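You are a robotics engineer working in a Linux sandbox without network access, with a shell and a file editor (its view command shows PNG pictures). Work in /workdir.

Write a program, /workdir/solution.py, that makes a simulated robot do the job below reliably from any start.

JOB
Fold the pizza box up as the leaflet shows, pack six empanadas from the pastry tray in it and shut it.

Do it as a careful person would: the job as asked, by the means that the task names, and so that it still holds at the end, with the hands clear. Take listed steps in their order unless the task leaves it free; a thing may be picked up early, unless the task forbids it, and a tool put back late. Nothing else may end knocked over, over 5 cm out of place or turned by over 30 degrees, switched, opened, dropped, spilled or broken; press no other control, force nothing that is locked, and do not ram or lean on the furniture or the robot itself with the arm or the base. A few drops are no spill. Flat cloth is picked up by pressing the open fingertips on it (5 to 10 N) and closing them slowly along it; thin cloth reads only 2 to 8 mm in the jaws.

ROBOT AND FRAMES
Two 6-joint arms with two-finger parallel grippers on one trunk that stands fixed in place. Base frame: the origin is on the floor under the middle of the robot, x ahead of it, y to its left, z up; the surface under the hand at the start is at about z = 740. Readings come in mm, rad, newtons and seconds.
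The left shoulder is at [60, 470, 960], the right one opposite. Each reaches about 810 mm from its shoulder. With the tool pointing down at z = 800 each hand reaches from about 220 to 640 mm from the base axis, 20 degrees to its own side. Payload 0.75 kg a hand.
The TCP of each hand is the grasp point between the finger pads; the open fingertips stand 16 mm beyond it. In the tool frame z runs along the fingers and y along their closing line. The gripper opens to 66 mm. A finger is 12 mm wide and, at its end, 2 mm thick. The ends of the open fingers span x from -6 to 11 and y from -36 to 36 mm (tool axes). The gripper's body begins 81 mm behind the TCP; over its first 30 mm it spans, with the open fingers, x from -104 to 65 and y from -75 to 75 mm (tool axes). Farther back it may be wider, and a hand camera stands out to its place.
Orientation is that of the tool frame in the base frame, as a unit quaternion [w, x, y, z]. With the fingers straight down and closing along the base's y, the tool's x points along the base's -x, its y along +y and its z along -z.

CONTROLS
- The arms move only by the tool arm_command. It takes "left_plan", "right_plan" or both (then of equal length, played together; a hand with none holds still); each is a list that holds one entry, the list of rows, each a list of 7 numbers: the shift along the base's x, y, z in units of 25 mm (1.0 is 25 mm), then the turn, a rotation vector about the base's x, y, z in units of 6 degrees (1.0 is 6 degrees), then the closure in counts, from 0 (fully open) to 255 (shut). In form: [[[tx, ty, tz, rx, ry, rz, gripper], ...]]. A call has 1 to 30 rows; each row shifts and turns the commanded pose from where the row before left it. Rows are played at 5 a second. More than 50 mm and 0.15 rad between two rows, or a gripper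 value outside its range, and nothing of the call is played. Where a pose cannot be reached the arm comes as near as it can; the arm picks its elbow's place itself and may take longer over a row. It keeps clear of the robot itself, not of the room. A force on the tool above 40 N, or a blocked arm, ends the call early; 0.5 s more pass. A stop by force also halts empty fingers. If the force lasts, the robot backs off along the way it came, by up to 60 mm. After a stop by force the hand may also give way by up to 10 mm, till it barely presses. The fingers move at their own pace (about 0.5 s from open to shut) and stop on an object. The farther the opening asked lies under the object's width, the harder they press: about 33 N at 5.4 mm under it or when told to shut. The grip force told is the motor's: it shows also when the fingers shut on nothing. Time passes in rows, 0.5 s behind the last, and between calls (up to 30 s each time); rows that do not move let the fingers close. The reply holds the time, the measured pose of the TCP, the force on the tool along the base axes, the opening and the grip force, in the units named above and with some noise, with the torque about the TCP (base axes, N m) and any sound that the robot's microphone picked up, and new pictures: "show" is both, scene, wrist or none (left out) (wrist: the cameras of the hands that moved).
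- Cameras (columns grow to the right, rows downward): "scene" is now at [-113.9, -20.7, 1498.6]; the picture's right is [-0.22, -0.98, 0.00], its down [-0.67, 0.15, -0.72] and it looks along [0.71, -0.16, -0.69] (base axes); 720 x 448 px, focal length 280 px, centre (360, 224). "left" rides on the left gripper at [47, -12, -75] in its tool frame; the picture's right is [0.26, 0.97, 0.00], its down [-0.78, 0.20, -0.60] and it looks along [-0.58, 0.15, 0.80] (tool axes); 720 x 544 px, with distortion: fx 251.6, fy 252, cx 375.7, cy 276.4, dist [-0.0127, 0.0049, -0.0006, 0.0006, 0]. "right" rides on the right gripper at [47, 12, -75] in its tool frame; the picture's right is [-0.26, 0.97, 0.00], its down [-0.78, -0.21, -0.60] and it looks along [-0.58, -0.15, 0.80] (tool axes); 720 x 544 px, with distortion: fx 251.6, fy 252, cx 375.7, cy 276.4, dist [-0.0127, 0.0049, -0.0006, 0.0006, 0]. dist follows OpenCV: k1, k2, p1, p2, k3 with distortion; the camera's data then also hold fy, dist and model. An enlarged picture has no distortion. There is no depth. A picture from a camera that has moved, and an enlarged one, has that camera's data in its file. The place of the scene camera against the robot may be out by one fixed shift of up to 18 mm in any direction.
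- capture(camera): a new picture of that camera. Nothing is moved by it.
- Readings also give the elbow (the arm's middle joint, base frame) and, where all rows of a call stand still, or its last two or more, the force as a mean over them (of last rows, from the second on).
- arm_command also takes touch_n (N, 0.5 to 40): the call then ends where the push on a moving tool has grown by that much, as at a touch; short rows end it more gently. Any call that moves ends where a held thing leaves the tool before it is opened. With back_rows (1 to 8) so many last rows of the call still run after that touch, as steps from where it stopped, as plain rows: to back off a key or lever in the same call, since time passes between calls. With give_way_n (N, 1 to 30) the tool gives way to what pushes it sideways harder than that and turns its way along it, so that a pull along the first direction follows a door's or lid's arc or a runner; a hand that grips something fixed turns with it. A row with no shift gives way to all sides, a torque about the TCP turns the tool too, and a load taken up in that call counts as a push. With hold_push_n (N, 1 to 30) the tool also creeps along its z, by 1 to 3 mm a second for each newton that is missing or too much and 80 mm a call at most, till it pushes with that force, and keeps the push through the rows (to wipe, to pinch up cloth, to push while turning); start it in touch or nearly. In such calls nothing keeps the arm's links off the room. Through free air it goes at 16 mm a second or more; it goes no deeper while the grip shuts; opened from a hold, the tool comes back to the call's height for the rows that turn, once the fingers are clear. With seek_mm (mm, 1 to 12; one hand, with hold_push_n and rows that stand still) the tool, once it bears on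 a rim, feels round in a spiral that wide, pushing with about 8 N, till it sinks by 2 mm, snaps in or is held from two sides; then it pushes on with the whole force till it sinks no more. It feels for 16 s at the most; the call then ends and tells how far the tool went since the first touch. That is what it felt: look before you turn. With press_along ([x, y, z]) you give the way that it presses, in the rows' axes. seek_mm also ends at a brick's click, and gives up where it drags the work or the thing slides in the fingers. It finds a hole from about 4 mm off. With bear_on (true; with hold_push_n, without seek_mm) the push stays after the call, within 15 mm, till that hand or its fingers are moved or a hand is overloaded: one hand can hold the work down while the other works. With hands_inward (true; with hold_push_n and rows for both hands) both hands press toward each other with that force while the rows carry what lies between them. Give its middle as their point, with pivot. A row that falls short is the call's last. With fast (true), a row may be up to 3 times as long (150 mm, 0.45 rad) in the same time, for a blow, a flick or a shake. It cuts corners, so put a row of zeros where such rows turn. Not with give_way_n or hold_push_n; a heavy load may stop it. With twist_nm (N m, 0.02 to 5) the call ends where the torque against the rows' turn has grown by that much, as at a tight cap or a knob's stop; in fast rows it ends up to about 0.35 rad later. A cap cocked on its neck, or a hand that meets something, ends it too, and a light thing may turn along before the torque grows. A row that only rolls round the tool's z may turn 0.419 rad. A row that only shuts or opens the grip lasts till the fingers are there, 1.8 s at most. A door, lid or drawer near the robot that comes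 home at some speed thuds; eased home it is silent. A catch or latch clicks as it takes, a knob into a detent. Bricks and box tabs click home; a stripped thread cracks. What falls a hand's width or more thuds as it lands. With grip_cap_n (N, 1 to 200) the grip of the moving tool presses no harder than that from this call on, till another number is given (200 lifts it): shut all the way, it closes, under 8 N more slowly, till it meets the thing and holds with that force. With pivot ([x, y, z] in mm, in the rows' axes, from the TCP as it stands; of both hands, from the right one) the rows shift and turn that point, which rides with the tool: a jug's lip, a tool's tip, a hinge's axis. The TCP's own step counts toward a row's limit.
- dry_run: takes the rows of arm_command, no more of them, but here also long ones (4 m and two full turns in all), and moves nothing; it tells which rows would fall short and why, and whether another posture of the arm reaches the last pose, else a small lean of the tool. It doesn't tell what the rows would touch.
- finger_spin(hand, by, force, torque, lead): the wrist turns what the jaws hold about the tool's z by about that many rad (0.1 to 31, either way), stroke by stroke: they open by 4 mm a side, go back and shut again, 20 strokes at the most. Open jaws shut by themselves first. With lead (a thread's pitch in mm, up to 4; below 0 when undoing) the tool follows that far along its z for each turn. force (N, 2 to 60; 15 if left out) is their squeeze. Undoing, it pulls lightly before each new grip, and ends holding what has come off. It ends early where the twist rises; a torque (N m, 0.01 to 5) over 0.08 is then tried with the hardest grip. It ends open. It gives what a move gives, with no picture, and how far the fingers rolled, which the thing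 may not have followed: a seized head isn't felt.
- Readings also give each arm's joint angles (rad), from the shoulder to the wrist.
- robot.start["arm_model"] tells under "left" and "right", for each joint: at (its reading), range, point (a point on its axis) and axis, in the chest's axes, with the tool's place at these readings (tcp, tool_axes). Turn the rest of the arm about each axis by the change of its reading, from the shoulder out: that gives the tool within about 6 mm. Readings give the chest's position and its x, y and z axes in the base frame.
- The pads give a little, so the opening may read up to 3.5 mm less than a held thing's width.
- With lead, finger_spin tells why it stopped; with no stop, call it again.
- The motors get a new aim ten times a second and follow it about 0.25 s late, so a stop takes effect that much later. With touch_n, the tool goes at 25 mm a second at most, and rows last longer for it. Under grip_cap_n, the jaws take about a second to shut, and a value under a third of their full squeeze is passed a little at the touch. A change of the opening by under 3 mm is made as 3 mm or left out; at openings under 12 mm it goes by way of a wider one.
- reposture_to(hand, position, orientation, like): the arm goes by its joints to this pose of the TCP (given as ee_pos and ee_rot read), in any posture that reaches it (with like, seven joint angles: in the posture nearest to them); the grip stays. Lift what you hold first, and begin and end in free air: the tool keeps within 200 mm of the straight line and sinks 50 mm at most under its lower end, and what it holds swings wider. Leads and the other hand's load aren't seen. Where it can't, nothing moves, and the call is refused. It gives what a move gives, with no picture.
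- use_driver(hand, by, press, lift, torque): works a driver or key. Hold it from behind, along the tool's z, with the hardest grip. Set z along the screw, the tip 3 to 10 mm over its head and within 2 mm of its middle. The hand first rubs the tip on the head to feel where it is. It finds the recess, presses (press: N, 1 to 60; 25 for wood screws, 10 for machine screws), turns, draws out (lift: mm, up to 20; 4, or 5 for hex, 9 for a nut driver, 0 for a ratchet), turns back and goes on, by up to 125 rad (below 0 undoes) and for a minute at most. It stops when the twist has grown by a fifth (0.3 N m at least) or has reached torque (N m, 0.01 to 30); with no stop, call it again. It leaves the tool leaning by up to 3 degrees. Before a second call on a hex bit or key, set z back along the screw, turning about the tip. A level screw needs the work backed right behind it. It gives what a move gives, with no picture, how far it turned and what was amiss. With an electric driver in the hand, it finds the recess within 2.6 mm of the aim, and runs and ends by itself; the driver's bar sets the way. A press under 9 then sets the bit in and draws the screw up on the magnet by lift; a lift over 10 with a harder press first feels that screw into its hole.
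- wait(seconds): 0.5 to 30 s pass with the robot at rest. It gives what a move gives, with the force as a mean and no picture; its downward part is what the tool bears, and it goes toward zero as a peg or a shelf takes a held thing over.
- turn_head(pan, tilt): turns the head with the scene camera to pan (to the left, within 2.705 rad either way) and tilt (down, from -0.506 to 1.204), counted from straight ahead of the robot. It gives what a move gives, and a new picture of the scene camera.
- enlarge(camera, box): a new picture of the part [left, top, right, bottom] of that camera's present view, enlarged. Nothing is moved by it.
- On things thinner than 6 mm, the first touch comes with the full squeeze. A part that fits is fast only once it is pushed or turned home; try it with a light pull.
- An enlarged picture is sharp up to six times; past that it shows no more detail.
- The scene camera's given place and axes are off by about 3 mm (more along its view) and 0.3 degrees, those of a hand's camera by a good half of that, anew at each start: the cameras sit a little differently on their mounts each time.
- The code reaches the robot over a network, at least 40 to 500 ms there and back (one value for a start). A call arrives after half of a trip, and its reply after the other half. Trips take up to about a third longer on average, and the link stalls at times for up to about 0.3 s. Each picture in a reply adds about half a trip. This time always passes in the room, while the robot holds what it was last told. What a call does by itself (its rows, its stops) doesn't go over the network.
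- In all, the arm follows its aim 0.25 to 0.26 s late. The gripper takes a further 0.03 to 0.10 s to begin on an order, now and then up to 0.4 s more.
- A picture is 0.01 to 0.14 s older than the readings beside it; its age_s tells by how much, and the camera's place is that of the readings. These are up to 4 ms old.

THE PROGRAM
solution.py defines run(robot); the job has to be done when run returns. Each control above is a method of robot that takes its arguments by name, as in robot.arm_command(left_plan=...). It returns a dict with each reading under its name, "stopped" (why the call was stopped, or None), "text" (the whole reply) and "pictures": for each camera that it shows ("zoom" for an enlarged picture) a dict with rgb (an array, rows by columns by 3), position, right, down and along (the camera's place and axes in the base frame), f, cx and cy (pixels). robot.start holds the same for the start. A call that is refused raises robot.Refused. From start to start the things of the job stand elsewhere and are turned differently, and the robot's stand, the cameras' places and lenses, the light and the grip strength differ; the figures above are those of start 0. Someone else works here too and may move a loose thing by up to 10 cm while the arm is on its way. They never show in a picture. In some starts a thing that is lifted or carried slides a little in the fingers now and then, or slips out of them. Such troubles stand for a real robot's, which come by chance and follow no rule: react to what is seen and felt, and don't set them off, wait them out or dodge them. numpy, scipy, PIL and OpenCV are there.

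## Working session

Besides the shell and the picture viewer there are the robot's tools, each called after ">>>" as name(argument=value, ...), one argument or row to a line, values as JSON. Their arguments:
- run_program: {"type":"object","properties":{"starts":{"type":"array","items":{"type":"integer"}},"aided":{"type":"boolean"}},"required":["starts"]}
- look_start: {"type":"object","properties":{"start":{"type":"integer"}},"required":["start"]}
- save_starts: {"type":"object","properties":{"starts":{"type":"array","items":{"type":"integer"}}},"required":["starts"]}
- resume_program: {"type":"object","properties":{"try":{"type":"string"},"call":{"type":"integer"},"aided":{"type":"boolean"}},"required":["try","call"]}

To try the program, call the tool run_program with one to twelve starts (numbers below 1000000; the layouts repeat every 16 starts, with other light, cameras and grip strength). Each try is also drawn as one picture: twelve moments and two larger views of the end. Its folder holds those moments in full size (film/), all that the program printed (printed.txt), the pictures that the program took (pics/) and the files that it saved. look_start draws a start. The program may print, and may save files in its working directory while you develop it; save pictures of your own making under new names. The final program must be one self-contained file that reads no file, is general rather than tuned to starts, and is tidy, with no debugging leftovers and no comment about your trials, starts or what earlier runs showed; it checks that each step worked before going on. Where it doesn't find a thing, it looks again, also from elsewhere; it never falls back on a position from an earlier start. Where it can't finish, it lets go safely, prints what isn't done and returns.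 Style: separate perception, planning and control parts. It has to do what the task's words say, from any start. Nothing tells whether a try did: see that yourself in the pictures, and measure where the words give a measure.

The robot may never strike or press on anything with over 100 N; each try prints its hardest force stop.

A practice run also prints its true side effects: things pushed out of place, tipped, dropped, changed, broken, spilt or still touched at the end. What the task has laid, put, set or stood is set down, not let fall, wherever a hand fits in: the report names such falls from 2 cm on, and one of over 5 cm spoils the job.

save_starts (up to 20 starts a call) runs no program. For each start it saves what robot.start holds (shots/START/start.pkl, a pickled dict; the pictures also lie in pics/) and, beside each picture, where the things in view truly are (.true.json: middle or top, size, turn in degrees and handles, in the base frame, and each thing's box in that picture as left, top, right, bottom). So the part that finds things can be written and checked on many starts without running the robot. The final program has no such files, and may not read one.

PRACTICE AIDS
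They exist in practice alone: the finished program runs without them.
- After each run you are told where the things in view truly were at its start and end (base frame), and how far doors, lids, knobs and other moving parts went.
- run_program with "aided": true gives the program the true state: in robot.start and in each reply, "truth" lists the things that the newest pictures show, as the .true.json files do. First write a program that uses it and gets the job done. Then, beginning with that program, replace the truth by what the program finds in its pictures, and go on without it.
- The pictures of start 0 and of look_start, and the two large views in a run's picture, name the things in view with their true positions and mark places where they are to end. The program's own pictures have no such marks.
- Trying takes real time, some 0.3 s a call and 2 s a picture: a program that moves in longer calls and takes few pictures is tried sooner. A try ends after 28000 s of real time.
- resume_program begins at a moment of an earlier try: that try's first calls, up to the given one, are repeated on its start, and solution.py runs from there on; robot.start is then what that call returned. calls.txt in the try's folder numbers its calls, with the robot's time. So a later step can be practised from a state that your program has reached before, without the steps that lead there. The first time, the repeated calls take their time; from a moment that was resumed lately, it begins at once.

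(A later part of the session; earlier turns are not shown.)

```bash
cd /workdir; wc -l src/*.py; cat src/70_job.py
```

```text
   76 src/10_geometry.py
  134 src/20_box.py
  262 src/30_view.py
  114 src/40_things.py
   65 src/45_eyes.py
  346 src/50_arm.py
  420 src/60_plan.py
  590 src/70_job.py
 2007 total
# =============================================================================
# Job
# =============================================================================

EARS = ("near front ear", "near back ear", "far back ear", "far front ear")
LOCKED = dict.fromkeys(("far side", "near side", "far front ear", "near front ear",
                        "front wall", "wall top", "inner wall"), 90.0)
HELD = 30.0         # the least opening of a hand with an empanada in it
RAISED = 13.0       # the least angle of the open lid at which a finger gets under it


def about(angle, reach, step=3.0):
    return angle + np.arange(-reach, reach + 0.1, step)


class Job:
    """The steps of the work. Each looks, acts, and looks again to see whether it is done."""

    def __init__(self, robot):
        self.link = Link(robot)
        self.left, self.right = self.link.arms
        self.camera = SceneCamera(self.link)
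        self.box = self.tray = self.room = None
        self.packed = []

    def steps(self):
        return [("finding the box, the tray and the leaflet", self.survey),
                ("folding the side walls up", self.fold_sides),
                ("turning the ears in", self.fold_ears),
                ("creasing the front wall's top", self.crease_top),
                ("folding the front wall up and over and locking its tabs", self.fold_front),
                ("folding the flap and raising the back wall", self.fold_lid),
                ("folding the wings in", self.fold_wings),
                ("packing six empanadas", self.pack),
                ("shutting the lid", self.shut)]

    # ---- looking ------------------------------------------------------------

    def look(self, arm=None, *folds):
        """Brings the box model up to date; the hand's camera, if used, also corrects its arm.
        Tells whether the box was where it had been, and the arms did not have to clear the view."""
        if 2 < lid_slope(self.box) < 45 and not any("lid" in angles for angles in folds):
            folds = ({"back wall": about(self.box["back wall"], 3),
                      "lid": about(self.box["lid"], 9, 1.5)}, *folds)
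        for attempt in range(3):
            if attempt:
                self.park()
                arm = None
            scene = self.camera.enlarge(np.vstack(self.box.outlines()), 45 + 60 * attempt)
            shot = arm and arm.shoot()
            wrist = arm and arm.model.camera(shot)
            box, seen = track(self.box, scene, wrist, folds)
            moved = drift(self.box, box)
            if agreement(box, scene) > (0.33 if moved < 5 else 0.45):
                if arm and agreement(box, seen) > 0.5 and norm(seen.position - wrist.position) < 8:
                    arm.learn([(shot, seen)])
                self.box = box
                return moved < 11 and not attempt
        raise Failure("the box cannot be made out")

    def confirm(self, arm, *folds):
        """A last look before a hand goes in; ends the attempt if things are not as they were."""
        if not self.look(arm, *folds):
            raise Blocked("the box is not where it was")

    def calibrate(self, arm):
        """Learns what an arm's readings are out by from its camera's views of the box."""
        shots = []
        for _ in range(2):
            for pose in viewpoints(arm.hand, self.box):
                if arm.model.solve(pose) is not None:
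                    arm.travel(pose, hold=2)
                    shot = arm.shoot()
                    self.look()
                    shots.append((shot, self.box))
            for doubt in (6, 3, 1.5):
                views = [(shot, box, align(box, arm.model.camera(shot), doubt)) for shot, box in shots]
                arm.model.samples = []
                arm.learn([(shot, seen) for shot, box, seen in views if agreement(box, seen) > 0.6])
            if len(arm.model.samples) >= 5:
                return
        raise Failure(f"the {arm.hand} hand's camera does not make out the box")

    def look_at_tray(self):
        for attempt in range(3):
            if attempt:
                self.park()
            tray = find_tray(self.camera.enlarge(TRAY_SIDE, 100 * attempt), self.box)
            if tray is not None:
                self.tray = tray
                return
        raise Failure("the tray with the empanadas cannot be made out")

    def survey(self):
        self.park()
        for pan, tilt in ((-0.2, 0.85), (-0.45, 0.95), (0.05, 0.75)):
            view = self.camera.turn(pan, tilt)
            self.box = self.camera.calibrate(slide(Box(420.0, -300.0, 0.0), view, 300, 180)[0])
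            if agreement(self.box, self.camera.show(self.box)) > 0.6:
                break
            self.camera.error[:] = 0
        else:
            raise Failure("the flat box cannot be made out")
        self.calibrate(self.right)
        shift = np.r_[-self.right.model.base[:2], 0]
        self.right.model.shift(shift)
        self.camera.error[:3] += shift
        self.park()
        self.look()
        self.room = find_room(self.camera.enlarge(FAR_SIDE_OF_TABLE, 0), self.box)
        self.look_at_tray()

    # ---- moving about -------------------------------------------------------

    def park(self, *arms):
        for arm in arms or (self.right, self.left):
            if norm(arm.goal.point - PARKED[arm.hand].point) > 40:
                self.let_go(arm)
                arm.rise(130)
                arm.travel(PARKED[arm.hand])

    def let_go(self, *arms):
        """Opens hands that are down at the work a little, draws them back and lifts them clear."""
        for arm in arms or (self.right, self.left):
            with suppress(Failure, self.link.robot.Refused):
                if arm.goal.point[2] < TABLE + 80:
                    loose = shifted(arm.goal, 3 * UP, min(OPEN, arm.gap + 14))
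                    arm.push(loose, hold=3)
                    arm.push(shifted(loose, -60 * loose.axes[:, 2]))
            with suppress(Failure, self.link.robot.Refused):
                if arm.goal.point[2] < TABLE + 129:
                    arm.rise(130)

    def insist(self, attempt, tries, trouble):
        """Repeats an attempt till it tells that its aim is reached; backs off where it is blocked."""
        for count in range(tries):
            try:
                if attempt(count):
                    return
            except Blocked:
                self.let_go()
                self.look()
        raise Failure(trouble)

    def misplaced(self, stand, reach, turn):
        return plan_drag(self.box, stands(self.room, self.tray)[stand], reach, turn)

    def place(self, stand, reach=9, turn=3.0):
        """Drags the box with a fingertip till it stands square at its place for some work."""
        arm = self.right

        def drag(count):
            ease = 1 + max(0, count - 3) / 5
            way = self.misplaced(stand, reach * ease, turn * ease)
            if way is None:
                return True
            box, (spot, goal) = self.box, way
            arm.travel(drag_pose(box, spot, 70 + 4 * lid_slope(box)))
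            if self.look():
                arm.move(drag_pose(box, spot, 12))
                arm.push(drag_pose(box, spot, 1), drag_pose(box, spot, 0, 7), step=5, hold=0)
                level = arm.fingertip()[2] - TABLE - CARD
                arm.push(drag_pose(box, spot, level, 10), drag_pose(goal, spot, level, 10),
                         drag_pose(goal, spot, level), drag_pose(goal, spot, 70), step=10)
                self.box = box.changed({name: (box[name] + goal[name]) / 2 for name in PLACE})
                self.look()
            return False

        self.insist(drag, 14, "the box cannot be dragged into place")

    # ---- folding ------------------------------------------------------------

    def fold_over(self, stroke, squeeze):
        """Sets the inner fingertip on the card, feeling for its level, and folds the panel over.
        Gives the panel's angle and the hand's roll at the end, and whether the hand got there."""
        arm, finger = self.right, stroke.hinge.finger
        arm.travel(stroke.above(stroke.height, aside=-stroke.berth))
        arm.move(stroke.above(15, aside=-stroke.berth), stroke.above(14))
        arm.push(stroke.above(3), stroke.above(-0.5), stroke.above(-0.5, push=9), step=4)
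        x, stroke.level = stroke.hinge.local(arm.fingertip(finger))
        stroke.inset = min(stroke.inset + 1, x)
        going = arm.attempt(*stroke.grip(), hold=3, grip_cap_n=squeeze)
        x, _ = stroke.hinge.local(arm.fingertip(finger))
        stroke.inset = min(stroke.inset, x + 1)
        poses, end, roll = stroke.fold()
        return end, roll, going and arm.attempt(*poses)

    def stroke(self, crease, aim, squeeze, lean):
        """Makes one stroke. Tells whether that was meant to fold the panel all the way to aim."""
        arm, stroke = self.right, Stroke(self.box, crease, aim, lean)
        end, roll, through = self.fold_over(stroke, squeeze if stroke.angle < 30 else 12)
        if through:
            self.link.wait(crease.hold if end >= aim - 1 else 1.5)
            with suppress(Blocked):
                arm.push(*stroke.release(end, roll), hold=0)
        arm.move(stroke.hover(), hold=2, grip_cap_n=200)
        return end >= aim - 1

    def fold(self, crease, stand):
        """Strokes a panel up till it rests at its goal."""
        aim, complete = crease.aim, False
        grips = itertools.cycle(((10, 6), (11, 6), (10, 7), (12, 7), (9, 6)))

        def attempt(_):
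            nonlocal aim, complete
            self.right.travel(Stroke(self.box, crease, aim).hover(), hold=2)
            self.look(self.right, {crease.panel: np.arange(-3, 126, 3.0)})
            angle = self.box[crease.panel]
            if angle >= crease.goal:
                return True
            if self.misplaced(stand, 26, 7):
                self.place(stand)
                return False
            if complete and angle > crease.goal - 10:
                aim = min(aim + 6, 168)
            complete = self.stroke(crease, aim, *next(grips))
            return False

        self.place(stand)
        self.insist(attempt, 30, f"the {crease.panel} does not stay folded")

    def fold_sides(self):
        self.fold(FAR_SIDE, "far side")
        self.fold(NEAR_SIDE, "near side")

    def turn_ear(self, ear, count):
        arm, side = self.right, PANELS[ear].parent
        if self.misplaced(stand := "far ears" if "far" in ear else "near side", 24, 13):
            self.place(stand)
        arm.travel(ear_pose(self.box, ear, self.box[ear], HOVER, 26), hold=2)
        self.confirm(arm, {side: about(self.box[side], 12)}, {ear: about(self.box[ear], 24)})
        box, angle, aim = self.box, self.box[ear], min(152 + 4 * count, 164)
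        if angle >= 72:
            return True
        arm.move(ear_pose(box, ear, angle, 60, 26))
        arm.move(ear_pose(box, ear, angle, 22, 26))
        arm.push(ear_pose(box, ear, angle, 22, 0), hold=3, grip_cap_n=15)
        arm.push(*(ear_pose(box, ear, a, 22, 0, 4) for a in np.linspace(angle, aim, 16)), turn=8)
        self.link.wait(5)
        arm.push(*(ear_pose(box, ear, a, 22, 0) for a in np.linspace(aim, 0.6 * aim, 6)),
                 ear_pose(box, ear, 0.6 * aim, 22, 22), turn=8, grip_cap_n=200)
        arm.move(ear_pose(box, ear, 0.6 * aim, HOVER, 22), hold=2)
        self.look(arm, {ear: np.arange(-30, 121, 3.0)}, {side: about(box[side], 12)})
        return self.box[ear] >= 72

    def fold_ears(self):
        for ear in EARS:
            self.insist(partial(self.turn_ear, ear), 4, f"the {ear} does not stay in")

    def raise_front(self):
        """The right hand folds the front wall upright and holds it till the left has it pinned."""
        left, right = self.left, self.right
        right.travel(Stroke(self.box, FRONT_WALL, FRONT_WALL.aim).hover())
        left.travel(pinning_pose(self.box, 80, back=130))
        self.confirm(right)
        stroke = Stroke(self.box, FRONT_WALL, FRONT_WALL.aim)
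        end, roll, through = self.fold_over(stroke, 18)
        if not (through and right.attempt(*(stroke.folding(end, more, 3)
                                            for more in np.linspace(roll, stroke.ROLL, 8)))):
            raise Blocked("the front wall has slipped")
        self.box = self.box.changed({"front wall": 90.0, "wall top": min(self.box["wall top"], 95)})
        left.move(pinning_pose(self.box, 45), hold=2)
        self.confirm(left, {"wall top": about(self.box["wall top"], 15)})
        box = self.box
        left.move(pinning_pose(box, 16))
        left.push(pinning_pose(box, 3), pinning_pose(box, 0, 22), step=4, hold=2)
        right.push(stroke.above(0, stroke.ROLL, right.gap + 4, 12),
                   stroke.above(0, stroke.ROLL, right.gap + 4),
                   *(stroke.above(height, stroke.ROLL, OPEN, aside=aside)
                     for aside, height in ((11, 1), (23, 13), (62, 40))), hold=0, grip_cap_n=200)
        right.move(right_hinge(box).pose(41, 85, 0, 56))

    def push_inner_wall(self):
        """The right hand takes over from the left, and squeezes the inner wall to the front wall."""
        left, right = self.left, self.right
        hinge = right_hinge(self.box)
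        right.move(hinge.pose(41, 56, 0, 56))
        right.push(*(hinge.pose(x, z, 0, gap, (0, -push)) for x, z, gap, push in (
            (41, 42, 56, 4), (40, 36, 50, 10), (38, 30, 42, 12), (35, 26, 37, 11))), step=6, hold=2)
        left.push(pinning_pose(self.box, 0), pinning_pose(self.box, 25, back=15),
                  pinning_pose(self.box, 90, back=130))
        hinge = front_hinge(self.box, 80)
        for x, z, gap, push in ((33, 22, 36, 7), (30, 15, 32, 9), (26, 11, 28, 11), (23, 9, 25, 11)):
            right.push(hinge.pose(x, z, 0, gap, (0, -push), gap - 3), step=6, turn=3, hold=2)
        right.push(hinge.pose(22, 9, 0, 23, (0, -10), 0), hold=4)
        self.seat_tabs(hinge)

    def seat_tabs(self, hinge):
        """Rocks the hand that pinches front wall and inner wall till they come together. It then
        bears down and eases the pinch, so that the tabs creep back till they drop into their slots.
        """
        arm = self.right
        for roll in (-8, -16, -8, 0) * 4:
            gap = arm.gap
            if gap < 13:
                break
            arm.push(hinge.pose(gap * cos(roll) - 1.5, 8 - gap * sin(roll), roll, gap, (0, -6), 0),
                     hold=4)
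        x, z = hinge.local(arm.fingertip(hinge.finger))
        for squeeze in (200, 24, 18, 14, 10, 7, 4):
            arm.push(hinge.pose(x, z, 0, 8, (0, -14), 0), hold=2, grip_cap_n=squeeze)
        arm.push(shifted(arm.goal, 0, 30), hold=2, grip_cap_n=200)
        arm.rise(HOVER + TIP)

    def lock_tabs(self, along):
        """Pinches the inner wall upright over its slots and presses it down till both tabs click."""
        arm = self.right
        self.box = self.box.changed(LOCKED)
        arm.travel(front_hinge(self.box, along).pose(20, HOVER, 0, 30), hold=2)
        self.look(arm)
        hinge = front_hinge(self.box, along)
        for height in (HOVER, 26, 14):
            arm.move(hinge.pose(20, height, 0, 30))
        arm.push(hinge.pose(8, 14, 0, 8, asked=0), hold=6)
        self.seat_tabs(hinge)
        self.look(arm)
        hinge = front_hinge(self.box, along)
        arm.move(hinge.pose(4, 70, 0, 0), hold=2)
        arm.move(hinge.pose(4, 60, 0, 0))
        for push in (6, 13, 20):
            if self.link.clicks < 2:
                arm.push(hinge.pose(4, 53, 0, 0, (0, -push)), hold=4)
        arm.push(hinge.pose(4, 53, 0, 0), hinge.pose(4, 90, 0, 0))

    def crease_top(self):
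        self.look_at_tray()
        self.fold(WALL_TOP, "wall top")
        self.place("front wall")
        self.park(self.right)
        self.calibrate(self.left)

    def front_is_up(self):
        self.box = self.box.changed(LOCKED)
        self.look(None, {"front wall": np.arange(36, 91, 6.0), "wall top": np.arange(56, 137, 8.0),
                         "inner wall": (0,)}, {"far side": (80, 83, 86)}, {"near side": (80, 83, 86)})
        up = self.box["front wall"] > 70
        self.box = self.box.changed(LOCKED if up else {
            "wall top": self.box["wall top"] + self.box["inner wall"], "inner wall": 0})
        return up

    def fold_front(self):
        def attempt(count):
            if count:
                self.park()
            if not (count and self.front_is_up()):
                self.link.clicks = 0
                self.fold(FRONT_WALL, "front wall")
                self.place("front wall", 14, 5)
                self.raise_front()
                if self.front_is_up():
                    self.push_inner_wall()
                return False
            self.lock_tabs((-60, 0, 60)[count % 3])
            return self.link.clicks >= 2

        self.insist(attempt, 9, "the front wall's tabs do not click home")
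        self.look()

    def hold_box(self):
        """The left hand presses the box down where it is to be packed, unless it does already."""
        left = self.left
        if left.goal.wrench.any():
            return
        self.place("packing")
        self.right.travel(flap_pose(self.box, 26, 90))
        left.travel(holding_pose(self.box, 70), hold=2)
        self.confirm(left)
        left.move(holding_pose(self.box, 12))
        left.push(holding_pose(self.box, 0), holding_pose(self.box, 0, 16), step=4)

    def lift_lid(self, top):
        """Takes the lid by its flap and lifts it so far that the back wall's crease takes a set."""
        arm = self.right
        arm.travel(flap_pose(self.box, 26, 90), hold=2)
        self.confirm(arm, {"flap": about(self.box["flap"], 12)})
        box, slope = self.box, lid_slope(self.box)
        arm.move(flap_pose(box, 26, 32))
        arm.move(flap_pose(box, 26))
        arm.push(flap_pose(box, 0), hold=5, grip_cap_n=10)
        if arm.gap < 1:
            raise Blocked("the flap is not in the grip")
        arm.push(*(flap_pose(box, 0, 0, a - slope) for a in np.linspace(slope, top, 14)), step=12)
        self.link.wait(8)
        arm.push(*(flap_pose(box, 0, 0, a - slope) for a in np.linspace(top, 20, 8)))
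        arm.push(flap_pose(box, 26, 0, 19 - slope), hold=2, grip_cap_n=200)
        arm.move(flap_pose(box, 26, 70, 19 - slope))
        self.box = box.changed({"back wall": 10.0, "lid": 10.0})
        self.look(None, {"back wall": np.arange(0, 25, 4.0), "lid": np.arange(-3, 28, 1.5)})

    def fork_wing(self, wing):
        """Gets a finger under a wing of the raised lid and gives the wing its first bend."""
        arm = self.right
        arm.travel(fork_pose(self.box, wing, -25, 125))
        arm.move(fork_pose(self.box, wing, -25, 70), hold=2)
        self.confirm(arm)
        box = self.box
        for back in (36, 0):
            arm.move(fork_pose(box, wing, -25, back))
        arm.push(*(fork_pose(box, wing, angle) for angle in range(-15, 56, 5)), grip_cap_n=20)
        self.link.wait(8)
        arm.push(*(fork_pose(box, wing, angle) for angle in range(45, -16, -10)), grip_cap_n=200)
        arm.move(fork_pose(box, wing, -15, 125), hold=2)
        self.look(arm, {wing: np.arange(-6, 60, 3.0)}, {"flap": about(box["flap"], 15)})

    def raise_back(self):
        """Raises back wall and lid till they stand clear of the table, with the wings started."""
        def attempt(count):
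            flat = [wing for wing in ("far wing", "near wing") if self.box[wing] < 11]
            if lid_slope(self.box) >= RAISED and not flat:
                return True
            self.hold_box()
            if lid_slope(self.box) < RAISED:
                self.lift_lid(min(62 + 5 * count, 85))
            else:
                self.fork_wing(flat[0])
            return False

        self.insist(attempt, 12, "back wall and wings do not stay raised")
        self.park(self.left)

    def fold_lid(self):
        self.look_at_tray()
        self.fold(LID_FLAP, "packing")
        self.raise_back()

    def fold_wings(self):
        self.fold(FAR_WING, "lid")
        self.fold(NEAR_WING, "lid")
        self.look_at_tray()
        self.place("packing")
        self.raise_back()

    # ---- packing ------------------------------------------------------------

    def grip(self, arm):
        """Shuts the fingers too gently to dent pastry. Tells whether they have an empanada's rim."""
        shut = shifted(arm.goal, 0, 0)
        arm.push(shut, hold=9, grip_cap_n=4)
        for _ in range(4):
            gap = arm.gap
            arm.push(shut, grip_cap_n=4)
            if abs(arm.gap - gap) < 0.5:
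                break
        arm.push(shut, hold=4, grip_cap_n=6)
        return 41.5 < arm.gap < 49

    def bring(self, arm, way, place):
        """Tells whether the empanada in the hand has come the way and rests at the place."""
        arm.move(*way, step=32, turn=8)
        return arm.gap > HELD and arm.lower(shifted(place, 0, 0), 15, -12) < 16 and arm.gap > HELD

    def carry(self, arm, empanada, target, haul, approach):
        """Takes an empanada to a place, after a closer look at it. Tells whether it got there."""
        _, pick, place = plan_carry(arm, empanada, target, haul, self.room)
        arm.travel(shifted(pick, 75 * UP), hold=2)
        found = [e._replace(floor=empanada.floor)
                 for e in find_empanadas(arm.view(), empanada.centre, 120)
                 if norm(e.centre - empanada.centre) < 35]
        plan = found and plan_carry(arm, found[0], target, haul, self.room)
        if not plan:
            return False
        (_, pick, place), (gap, bottom) = plan, approach
        pick, way = shifted(pick, 0, min(gap, pick.gap)), carry_path(self.box, pick, place, haul)
        arm.travel(shifted(pick, 75 * UP))
        arrived = False
        if arm.lower(pick, 39 if empanada.floor > TABLE + CARD else 57, bottom) < 13 and self.grip(arm):
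            arrived = self.bring(arm, way, place)
            if not arrived and arm.gap > HELD:
                self.bring(arm, way[::-1], pick)
        arm.push(shifted(arm.goal, 0, np.clip(arm.gap + 6, 56, OPEN)), hold=2, grip_cap_n=200)
        arm.rise(105)
        return arrived

    def look_for_empanadas(self):
        """Checks those that have been packed. Gives those astray in the box, and those outside it."""
        self.park(self.left)
        self.right.travel(overview_pose(self.box), hold=2)
        self.look()
        self.right.travel(overview_pose(self.box))
        box, close, wide = self.box, self.right.view(), self.camera.enlarge(TRAY_SIDE, 40)
        self.packed = [slot for slot in self.packed if covered(close, slot_place(box, slot)) > 0.6]
        strays = [e for e in find_boxed(close, box)
                  if all(norm(e.centre - slot_place(box, slot).centre) > 25 for slot in self.packed)]
        tray = find_tray(wide, box)
        self.tray = self.tray if tray is None else tray
        loose = find_loose(wide, box, self.tray) or find_loose(close, box, self.tray)
        missing = max(0, len(SLOTS) - len(self.packed) - len(strays))
        if missing and not loose:
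            self.left.travel(tray_view_pose(self.tray), hold=2)
            loose = find_loose(self.left.view(), box, self.tray)
            self.park(self.left)
        return strays, loose[:missing]

    def pack(self):
        misses = 0

        def attempt(_):
            nonlocal misses
            strays, loose = self.look_for_empanadas()
            enough = len(self.packed) + len(strays) >= len(SLOTS)
            turn, style = divmod(misses, len(APPROACHES))
            if enough and (turn or not strays):
                return True
            free = {slot: slot_place(self.box, slot) for slot in SLOTS if slot not in self.packed}
            carries = plan_packing(self.left, self.right, strays, loose, free.values(),
                                   self.tray, self.room)
            misses += 1
            for arm, empanada, target, haul in list(itertools.islice(carries, turn + 1))[-1:]:
                if self.carry(arm, empanada, target, haul, APPROACHES[style]):
                    self.packed += [slot for slot, place in free.items() if place is target]
                    misses = 0
            return False

        self.insist(attempt, 32, "not all six empanadas are in the box")

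    # ---- shutting -----------------------------------------------------------

    def brace(self):
        self.left.travel(bracing_pose(self.box, 70))
        self.left.move(bracing_pose(self.box, 16))
        self.left.push(bracing_pose(self.box), step=6)

    def bring_lid_over(self):
        """The right hand pushes the back wall upright against the left hand, till its crease has
        taken a set. Its tip then slides on to the lid and swings that over till it is ajar."""
        left, right, box = self.left, self.right, self.box
        self.brace()
        (first, *free), touching = lid_entry(box)
        right.travel(first)
        for pose in free:
            right.move(pose)
        right.push(*touching, step=15)
        right.push(*(wall_pose(box, wall, wall / 7) for wall in range(20, 91, 10)), step=6)
        left.push(bracing_pose(box, push=14))
        right.push(wall_pose(box, 90, 18))
        self.link.wait(20)
        left.push(bracing_pose(box, push=5))
        right.push(*(lid_pose(box, 90, lid, reach, push) for lid, reach, push in (
            (15, 10, 11), (35, 22, 9), (50, 40, 6), (AJAR - 8, 60, 3), (AJAR - 3, 75, 2))), step=6)
        self.box = box.changed({"back wall": 90.0, "lid": float(AJAR)})

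    def tuck_and_press(self):
        """The left hand guides the flap inside the front wall while the right presses the lid home."""
        left, right = self.left, self.right
        left.move(bracing_pose(self.box, 70))
        left.travel(tuck_pose(self.box, self.box["flap"], -20, 45), hold=2)
        self.look(left, {"back wall": np.arange(70, 91, 5.0), "lid": about(AJAR + 6, 24, 1.5)},
                  {"flap": about(self.box["flap"], 9)})
        box, flap = self.box, self.box["flap"]
        for clear in (25, 8, 2):
            left.move(tuck_pose(box, flap, clear=clear))
        for angle in (70, 80, 90, 100, 106):
            if angle > flap:
                left.push(tuck_pose(box, angle, push=min(5, (angle - 50) / 6)), step=4)
        for lid, push in ((72, 4), (76, 6), (80, 8), (84, 9)):
            right.push(lid_pose(box, 90, lid, 80, push), step=4)
        left.move(shifted(left.goal, box.axes @ [0, 12, 4]), shifted(left.goal, box.axes @ [0, 70, 40]))
        self.brace()
        right.push(lid_pose(box, 90, 90, 85, 8), lid_pose(box, 90, 90, 150, 8), step=6, hold=3)
        right.push(lid_pose(box, 90, 90, 150), lid_pose(box, 90, 80, 150), lid_pose(box, 90, 50, 150))

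    def look_at_lid(self):
        self.park()
        self.link.wait(5)
        self.box = self.box.changed({"back wall": 90.0, "lid": 90.0})
        self.look(None, {"back wall": np.arange(14, 95, 4.0), "lid": np.arange(-4, 97, 2.0)})
        return self.box["back wall"] > 83 and self.box["back wall"] + self.box["lid"] > 175

    def shut(self):
        def attempt(_):
            with suppress(Blocked):
                self.bring_lid_over()
                self.tuck_and_press()
            self.let_go()
            return self.look_at_lid()

        self.insist(attempt, 4, "the lid does not stay shut")


def run(robot):
    job = Job(robot)
    steps = job.steps()
    for index, (_, step) in enumerate(steps):
        try:
            step()
        except (Failure, robot.Refused) as trouble:
            job.let_go()
            print(f"Stopped, as {trouble}. Not done:", "; ".join(name for name, _ in steps[index:]))
            return
    print("The box is folded, holds six empanadas and is shut.")
```

```bash
cd /workdir; cat src/60_plan.py
```

```text
# =============================================================================
# Planning
# =============================================================================

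HOVER = 75.0
PARKED = {"left": Pose(np.array([270.0, 560, 990]), rz(-90) @ DOWN, OPEN),
          "right": Pose(np.array([280.0, -720, 1000]), DOWN, OPEN)}

# Hand poses for learning what an arm's readings are out by: place in the box frame, and turns.
VIEWPOINTS = {
    "right": [((-60, -120, 240), 5, 5, 0), ((-30, -100, 115), 10, -10, 100),
              ((-80, -120, 110), 30, 20, 35), ((-30, 95, 120), 0, 30, 10),
              ((40, 60, 120), -30, -20, -35), ((20, -20, 130), 25, -20, -80),
              ((60, -190, 125), 15, 0, -85)],
    "left": [((-40, 250, 145), -20, 10, -40), ((-80, 170, 125), -25, 0, -50),
             ((-5, 295, 235), -55, -15, -100), ((10, 155, 140), -40, -15, -120),
             ((0, 230, 150), -50, 20, -125), ((-10, 225, 220), -15, -25, -200),
             ((-30, 265, 130), -15, -20, -180)]}


def viewpoints(hand, box):
    origin = np.array([np.clip(box["x"], 370, 440), box["y"], TABLE])
    return [Pose(origin + place, rx(a) @ ry(b) @ rz(c) @ DOWN, OPEN)
            for place, a, b, c in VIEWPOINTS[hand]]


def stands(room, tray):
    """Where the box should stand for each part of the work: in reach, clear of leaflet and tray."""
    edge = float(tray[:, 1].min())
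    return {"far side": (min(420, room - 202), min(-340, edge - 245)),
            "near side": (min(445, room - 134), min(-340, edge - 245)),
            "far ears": (min(410, room - 235), min(-370, edge - 245)),
            "wall top": (392, min(-305, edge - 245)),
            "front wall": (403, min(-262, edge - 188)),
            "lid": (min(425, room - 138), -335),
            "packing": (405, min(-215, edge - 138))}


def plan_drag(box, stand, reach, turn):
    """The spot of the card for a fingertip to drag next, and the box as it should then stand;
    None if it stands within reach of its place and is turned by less than turn."""
    away = norm(box.origin[:2] - stand)
    if abs(box["yaw"]) > turn and away < 60 + 10 * abs(box["yaw"]) and lid_slope(box) < 4:
        side = -1 if box.at(-98, -345, 0)[0] > 315 else 1
        turned = box.changed({"yaw": box["yaw"] - np.clip(1.6 * box["yaw"], -16, 16)})
        x, y, _ = turned.origin + box.at(0, 60, 0) - turned.at(0, 60, 0)
        return (98 * side, -345), turned.changed({"x": x, "y": y})
    if away > reach:
        x, y = box.origin[:2] + (stand - box.origin[:2]) * (1.05 + 3 / away)
        return (0, -75), box.changed({"x": x, "y": y})
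    return None


def drag_pose(box, spot, height, push=0):
    return tip_pose(box.at(*spot, CARD + height), ry(6) @ rz(90) @ DOWN, 0, -push * UP)


class Hinge:
    """Hand poses in the upright plane across a crease: x runs inward from it, and z up."""

    def __init__(self, box, x, y, heading, finger, tilt=0):
        self.origin, self.axes = box.at(x, y, 0), box.axes @ rz(heading)
        self.tilted, self.finger = box.axes @ ry(tilt) @ rz(heading), finger

    def pose(self, x, z, roll, gap, force=(0, 0), asked=None, outer=False):
        """Has the inner (or outer) fingertip at x, z, with the hand leaning inward by roll."""
        axes = self.tilted @ ry(roll) @ rz(-90 * self.finger) @ DOWN
        return tip_pose(self.origin + self.axes @ [x, 0, z], axes, gap,
                        self.axes @ [force[0], 0, force[1]],
                        -self.finger if outer else self.finger, asked)

    def local(self, point):
        return ((point - self.origin) @ self.axes)[[0, 2]]


# A crease that is folded by strokes: where the hand works on it, the panel's length, which finger
# is the inner one, the angle to rest at, the angle to fold to, for how long it is held there,
# how far inside the crease the inner finger may stand, and how high the hand comes in.
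Crease = namedtuple("Crease", "panel x y heading length finger goal aim hold inset hover",
                    defaults=(HOVER,))
FAR_SIDE = Crease("far side", SIDE_X, 60, 180, SIDE, 1, 82, 145, 15, 42)
NEAR_SIDE = Crease("near side", -SIDE_X, 45, 0, SIDE, -1, 82, 145, 15, 42)
WALL_TOP = Crease("wall top", 0, TOP_Y, -90, TOP + INNER, -1, 63, 110, 15, 42)
FRONT_WALL = Crease("front wall", 35, WALL_Y, -90, WALL + 3.5, -1, 44, 91, 8, 42, 100)
FAR_WING = Crease("far wing", WING_X, -330, 180, WING, -1, 90, 158, 12, 46)
NEAR_WING = Crease("near wing", -WING_X, -330, 0, WING, 1, 90, 158, 12, 46)
LID_FLAP = Crease("flap", 0, FLAP_Y, 90, FLAP, 1, 52, 104, 8, 46)


class Stroke:
    """One finger holds the card down inside a crease and the other bears on the panel's edge;
    the hand then rolls about the first fingertip, which lifts the edge, and the jaws fold it over.
    """

    PUSH, ROLL = 21.0, 45

    def __init__(self, box, crease, aim, lean=0):
        """lean is the force with which the hand also pushes a low panel's edge inward."""
        self.hinge = Hinge(box, crease.x, crease.y, crease.heading, crease.finger)
        self.length, self.aim, self.level = crease.length, aim, CARD + 1.5
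        self.angle = float(np.clip(box[crease.panel], 0, 88))
        self.roll, self.lean = -2.8 if self.angle < 20 else -1.0, lean if self.angle < 30 else 0
        self.inset = min(crease.inset, 62 - self.span(0, self.angle, self.roll))
        slack = 4 if self.angle < 30 else 6
        self.gap, self.berth = min(OPEN, self.span(self.inset, self.angle, self.roll) + slack), 0
        if crease is FRONT_WALL:    # its bent top may overhang it; the hand comes down beyond that
            overhang = WALL * cos(self.angle) + (TOP + INNER) * cos(self.angle + box["wall top"])
            self.inset = min(self.inset, OPEN - overhang)
            self.berth = max(0, self.inset + overhang + 12 - OPEN)
        turn, shift = box.frame(PANELS[crease.panel].parent)
        self.height = crease.hover + (turn @ [crease.x, crease.y, 0] + shift)[2] - TABLE

    def span(self, inset, angle, roll):
        """The opening at which the outer finger meets the panel's edge."""
        return (inset * cos(roll) + self.length * cos(angle - roll)
                + CARD / 2 * (sin(angle - roll) - sin(roll)))

    def lifted(self, roll):
        """The panel's angle after the hand has rolled this far with the edge stuck to the pad."""
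        rise = self.length * sin(self.angle - self.roll) + self.inset * (sin(roll) - sin(self.roll))
        return roll + np.degrees(np.arcsin(min(rise / self.length, 0.985)))

    def above(self, height, roll=None, gap=None, push=0, aside=0):
        return self.hinge.pose(self.inset + aside, self.level + height,
                               self.roll if roll is None else roll,
                               self.gap if gap is None else gap, (0, -push))

    def hover(self):
        return self.above(self.height, 0, OPEN)

    def folding(self, angle, roll, squeeze):
        """Holds the panel at an angle, asking for an opening that is too small by squeeze."""
        if angle - roll <= 90:
            gap = self.span(self.inset, angle, roll)
            force = np.interp(roll, [28, 40], [self.lean, 0]), -self.PUSH
            return self.hinge.pose(self.inset, self.level, roll, gap, force, max(0, gap - squeeze))
        lever = self.inset * sin(roll) / sin(angle - roll)
        gap = self.inset * cos(roll) + lever * cos(angle - roll) + 0.5
        push = self.PUSH * np.interp(angle, [135, 160], [1, 0.6])
        inner = self.hinge.pose(self.inset, self.level, roll, gap, (0, -push), max(0, gap - squeeze))
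        outer = self.hinge.pose(0, 0, roll, gap, (0, 250 / lever * cos(angle)), outer=True)
        return inner._replace(wrench=inner.wrench + outer.wrench)

    def grip(self):
        """The poses that press the card down, bring the outer pad to the edge and lean on it."""
        pressed = self.above(0, push=self.PUSH)
        gripped = self.folding(self.angle, self.roll, 9 if self.angle < 50 else 2)
        return pressed, gripped._replace(wrench=pressed.wrench), gripped

    def fold(self):
        """The poses of the fold, and the angle and roll at its end."""
        last = self.ROLL
        while last > 20 and self.lifted(last) > self.aim:
            last -= 1
        count = 24 if self.angle < 30 else 12
        rolls = np.linspace(self.roll, last, count + 1)[1:]
        angles = np.array([self.lifted(roll) for roll in rolls])
        if angles[-1] - last > 52:
            angles += (min(self.aim, last + 90) - angles[-1]) * np.linspace(0, 1, count) ** 3
        reserve = 3 + np.clip(self.inset, 6, 20) * cos(rolls)
        reserve *= np.interp(angles - rolls, [40, 65], [1, 0])
        poses = [self.folding(*values) for values in zip(angles, rolls, 3 + reserve)]
        end = angles[-1]
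        if last + 89 <= end < self.aim and self.inset > 28:
            poses += [self.folding(angle, last, 3) for angle in np.linspace(end, self.aim, 4)[1:]]
            end = self.aim
        return poses, end, last

    def release(self, end, last):
        roll = last - (20 if end < 100 else 35)
        angle = max(end - 25, 0) if end < 50 else 0.55 * end
        gap = min(OPEN, self.span(self.inset, angle, roll) + 10)
        self.lean = 0
        unfolding = [self.folding(last + 90, last, 2)] if end > last + 93 else []
        return [*unfolding, self.folding(angle, roll, 0),
                self.above(0, roll, gap, 0.6 * self.PUSH), self.above(0, roll, gap),
                self.above(8, roll, gap), self.above(8, min(roll, 10), min(OPEN, gap + 8))]


def ear_pose(box, ear, angle, height, gap, push=0):
    """The fingers astride an ear that is turned in by this angle."""
    side, end = 1 if "far" in ear else -1, 1 if "front" in ear else -1
    axes = box.axes @ ry(side * (90 - box[PANELS[ear].parent])) @ rz(side * end * angle)
    tip = box.at(side * SIDE_X, end * EAR_Y, CARD / 2) + axes @ [0, 34 * end, height]
    return tip_pose(tip, axes @ rz(-90 * side * end) @ DOWN, gap, -push * UP)


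def front_hinge(box, along, finger=-1, tilt=0):
    return Hinge(box, along, WALL_Y, -90, finger, tilt)


def left_hinge(box):
    return front_hinge(box, -55, 1, -14)


def right_hinge(box):
    return front_hinge(box, 80, -1, 12)


def pinning_pose(box, height, push=0, back=0):
    """The shut left hand on the folded-over top of the upright front wall, to keep it up."""
    return left_hinge(box).pose(13 - back, WALL + 4 + height, -36, 0, (0.2 * push, -push))


def holding_pose(box, height, push=0):
    """The shut left hand on top of the front wall, to hold the box down."""
    return tip_pose(box.at(-30, WALL_Y - 7.5, WALL + 6 + height),
                    box.axes @ rx(-33) @ rz(-90) @ DOWN, 0, -push * UP)


def lid_slope(box):
    return box["back wall"] + box["lid"]


def flap_pose(box, gap, back=0, rise=0):
    """The right hand astride the flap, with lid and back wall raised further by the angle rise."""
    turn, shift = box.changed({"back wall": box["back wall"] + rise}).frame("flap")
    return tip_pose(turn @ [0, FLAP_Y - 17 - back, CARD / 2] + shift, turn @ rx(90) @ DOWN, gap)


def fork_pose(box, wing, angle, back=0):
    """The right hand as a fork on the raised lid: one fingertip on the lid beside a wing's crease,
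    and the other finger under the wing's end, which it holds at this angle."""
    side, slope, lever, depth = np.sign(PANELS[wing].hinge[0]), 38, 25, 19
    across = 3 + lever * cos(angle)
    below = 6 + (depth * sin(slope) + CARD + 4 - lever * sin(angle)) / cos(slope)
    y = -358.5 + (below - 6) * sin(slope) + depth * cos(slope)
    turn, shift = box.frame("lid")
    twist = np.degrees(np.arctan2(below, across))
    axes = turn @ rx(90 - slope) @ rz(-90 - side * twist) @ DOWN
    return tip_pose(turn @ [side * (WING_X - 3), y, CARD + 4] + shift - back * axes[:, 2], axes,
                    np.hypot(across, below), finger=-side)


def on_lid(wall, lid, reach):
    """The point (Y, z) of the lid that lies this far from its crease."""
    return np.array([-WALL_Y, CARD / 2]) + WALL * swing(wall) + reach * swing(wall + lid)


def behind_pose(box, spot, lean=45, force=(0, 0)):
    """The shut right hand, coming from behind the box, with its tip at a point (Y, z)."""
    return tip_pose(box.at(0, *spot), box.axes @ rx(lean) @ rz(90) @ DOWN, 0, box.axes @ [0, *force])


def lid_pose(box, wall, lid, reach, push=0, lean=None):
    """The right hand's tip on the outside of the lid."""
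    outward = swing(wall + lid - 90)
    return behind_pose(box, on_lid(wall, lid, reach) + 2 * outward,
                       lean or np.interp(wall + lid, [100, 150], [48, 30]), -push * outward)


def lid_entry(box):
    """Poses in free air, then poses in touch, that take the right hand's tip to the foot of the
    back wall. The lid, which it first lifts if that is low, then leans on the back of the hand."""
    wall, lid, foot = box["back wall"], box["lid"], behind_pose(box, [-172, 15], 48)
    y, z = on_lid(wall, lid, LID)
    if wall + lid > 58:
        return [behind_pose(box, [min(y, -160) - 60, height], 48) for height in (190, 15)], [foot]
    return ([behind_pose(box, spot) for spot in ([y - 60, z + 108], [y - 42, z + 8])]
            + [behind_pose(box, [y + 15, max(z - 47, 12)])],
            [lid_pose(box, 0.7 * slope, 0.3 * slope, 188)
             for slope in np.linspace(wall + lid - 6, 75, 9)]
            + [lid_pose(box, 60, 30, reach, lean=60) for reach in (150, 45)] + [foot])


def wall_pose(box, wall, push):
    """The right hand's tip on the outside of the back wall, near its top."""
    return lid_pose(box, wall, 0, -7, push)


def bracing_pose(box, clear=0, push=0):
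    """The shut left hand's tip against the front wall, so that the box cannot slide forward."""
    return tip_pose(box.at(0, WALL_Y + 4 + clear, 36 + 0.7 * clear), box.axes @ rx(-48) @ DOWN, 0,
                    box.axes @ [0, -push, 0])


AJAR = 68


def tuck_pose(box, flap, depth=28, clear=0, push=0):
    """The shut left hand's slanted side against the flap's edge, with the lid ajar."""
    y, z = on_lid(90, AJAR, LID) + FLAP * swing(90 + AJAR + flap)
    tip = box.at(-40, y + 3.5 + clear - depth * np.tan(np.radians(10)), z - depth)
    return tip_pose(tip, box.axes @ rx(-30) @ DOWN, 0, box.axes @ [0, -push, 0])


SLOTS = [(x, y) for y in (-60, -2, 56) for x in (52, -52)]
BODY = np.array(list(itertools.product((-104, 65), (-75, 75), (-81, -111))), float)
TIPS = np.array(list(itertools.product((-6, 11), (-31, 31), (TIP,))), float)
OVER_TRAY, OVER_OTHERS, OVER_WALL = 14.0, 44.0, 72.0

# A way of carrying: how far the hand may tilt, how high its body has to stay where it sets down,
# and how high it lifts. A tilted grip holds less well, so it only serves to shift things on the tray.
Haul = namedtuple("Haul", "tilt clearance lift")
INTO_BOX, ON_TRAY = Haul(0, 60, OVER_OTHERS), Haul(18, 42, OVER_OTHERS)

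# Ways of getting the fingers round an empanada, the later ones for where something is in the way:
# how far they are open, and how far above the grip pose they stop at the latest.
APPROACHES = ((OPEN, -12), (56, -12), (58, 4), (53, 7))


def slot_place(box, slot):
    return Empanada(box.at(*slot, 0)[:2], box["yaw"], TABLE + CARD)


def overview_pose(box):
    """The right hand where its camera looks into the box, and the head's camera past it."""
    return Pose(np.array([np.clip(box["x"] - 40, 330, 420), min(box["y"], -200), 1010]), DOWN, OPEN)


def tray_view_pose(tray):
    """The left hand where its camera looks down on the tray."""
    spot = np.clip(tray.mean(axis=0), [320, 120], [420, 400])
    return Pose(np.r_[spot, TABLE + 220], rz(-90) @ DOWN, OPEN)


def grip_pose(empanada, spin, lean, tilt):
    """The fingers astride an empanada, their tips just clear of what it lies on."""
    axes = rz(empanada.yaw + spin) @ ry(lean) @ rx(tilt) @ DOWN
    height = empanada.floor + 3.5 - 0.06 * abs(tilt) - (TIPS @ axes[2]).min()
    point = np.array([*empanada.centre, height])
    return Pose(point - np.array([*axes[:2, 2], 0]) * (height - empanada.floor - 12) / -axes[2, 2],
                axes, OPEN - abs(tilt) / 2)


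def allowed(arm, pose, height, room):
    """The joints for a pose if the arm has it to spare and the hand's body is clear, else None."""
    body = pose.point + BODY @ pose.axes.T
    if body[:, 2].min() < TABLE + height or (body[:, 0] > room + 0.45 * (body[:, 2] - TABLE)).any():
        return None
    joints = arm.model.solve(pose)
    if joints is None or joints[2] < 0.68 or joints[4] < 0.2 or abs(joints[[3, 5]]).max() > 2.8:
        return None
    point, axes, _, _ = forward(arm.hand, joints)
    away, aside = np.degrees(np.arcsin([-axes[0, 2], abs(axes[1, 2])]))
    plate = np.interp(away, [-30, 0, 8, 24], [300, 255, 231, 215]) + aside * (0.4 if away > 0 else 0)
    return joints if point[0] + 8 * axes[0, 2] > plate else None


def plan_carry(arm, source, target, haul, room):
    """The easiest pair of grip poses, with its cost, for taking an empanada to a place; or None."""
    best = None
    for lean, tilt in itertools.product(range(-36, 37, 4), range(-haul.tilt, haul.tilt + 1, 6)):
        effort = abs(lean) + 5 * abs(tilt)
        if best and effort > best[0]:
            continue
        ends = [[(pose, joints) for pose in (grip_pose(thing, spin, lean, tilt) for spin in (0, 180))
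                 if (joints := allowed(arm, pose, height, room)) is not None]
                for thing, height in ((source, ON_TRAY.clearance), (target, haul.clearance))]
        for (pick, a), (place, b) in itertools.product(*ends):
            cost = effort + 5 * abs(a - b).sum() + 3 * (abs(a[5]) + abs(b[5]))
            turn = np.degrees(max(norm(rotvec(pick.axes @ place.axes.T)), abs(a[5] - b[5])))
            if turn < 150 and (best is None or cost < best[0]):
                best = cost, pick, place
    return best


def carry_path(box, pick, place, haul):
    """From over pick to over place, low down except where the way crosses a wall of the box."""
    spin, way = rotvec(place.axes @ pick.axes.T), place.point - pick.point
    high = OVER_WALL if haul is INTO_BOX else haul.lift
    poses = []
    for t in np.linspace(0, 1, int(norm(way) / 25) + 2):
        x, y, _ = box.local(pick.point + t * way)
        lift = np.interp(max(abs(x) - SIDE_X, y - WALL_Y), [-72, -58, 65, 95],
                         [haul.lift, high, high, haul.lift])
        poses.append(Pose(pick.point + t * way + lift * UP, rotation(t * spin) @ pick.axes, 0))
    return poses


def crowded(spot, size, others):
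    """Whether an oblong of this size round a spot overlaps any of the other empanadas."""
    return any(cv2.rotatedRectangleIntersection((tuple(spot.centre), size, spot.yaw),
                                                (tuple(e.centre), (95, 47), e.yaw))[0]
               for e in others)


def shifting(source, target, others):
    """How to shift an empanada on the tray: just clear of it where no other lies in the way."""
    way = [Empanada(source.centre + t * (target.centre - source.centre),
                    source.yaw + t * wrap(target.yaw - source.yaw, 180)) for t in np.linspace(0, 1, 12)]
    blocked = source.floor < target.floor or any(crowded(spot, (108, 66), others) for spot in way)
    return ON_TRAY if blocked else ON_TRAY._replace(lift=OVER_TRAY)


def free_spots(tray, others):
    """Places on the tray with room for an empanada and the fingers."""
    spots = []
    for side in (tray[1] - tray[0], tray[2] - tray[1]):
        yaw = float(np.degrees(np.arctan2(side[1], side[0])))
        axes = rz(yaw)[:2, :2]
        low, high = (tray @ axes).min(axis=0) + [60, 48], (tray @ axes).max(axis=0) - [60, 48]
        for spot in itertools.product(*np.linspace(low, high, 7).T):
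            spots.append(Empanada(axes @ spot, yaw))
    return [spot for spot in spots if not crowded(spot, (108, 88), others)]


def plan_packing(left, right, strays, loose, targets, tray, room):
    """Yields carries (arm, empanada, place, haul), the best first: one astray in the box to a place
    of its own; a loose one into the box; one out of the right hand's reach to the tray's near end."""
    loose = sorted(loose, key=lambda e: norm(e.centre - shoulder("right")[:2]))
    beyond = []
    for empanada in strays + loose:
        others = [other for other in strays + loose if other is not empanada]
        target = next((place for place in targets if not crowded(place, (98, 56), others)), None)
        if target and plan_carry(right, empanada, target, INTO_BOX, room):
            yield right, empanada, target, INTO_BOX
        elif target and not any(empanada is stray for stray in strays):
            beyond.append((empanada, others, target))
    for empanada, others, target in beyond:
        spots = [(plan[0], spot) for spot in free_spots(tray, others)
                 if (plan := plan_carry(right, spot, target, INTO_BOX, room))]
        ways = [(onward + plan[0], arm, spot)
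                for onward, spot in sorted(spots, key=itemgetter(0))[:20] for arm in (left, right)
                if (plan := plan_carry(arm, empanada, spot, ON_TRAY, room))]
        if ways:
            _, arm, spot = min(ways, key=itemgetter(0))
            yield arm, empanada, spot, shifting(empanada, spot, others)
```

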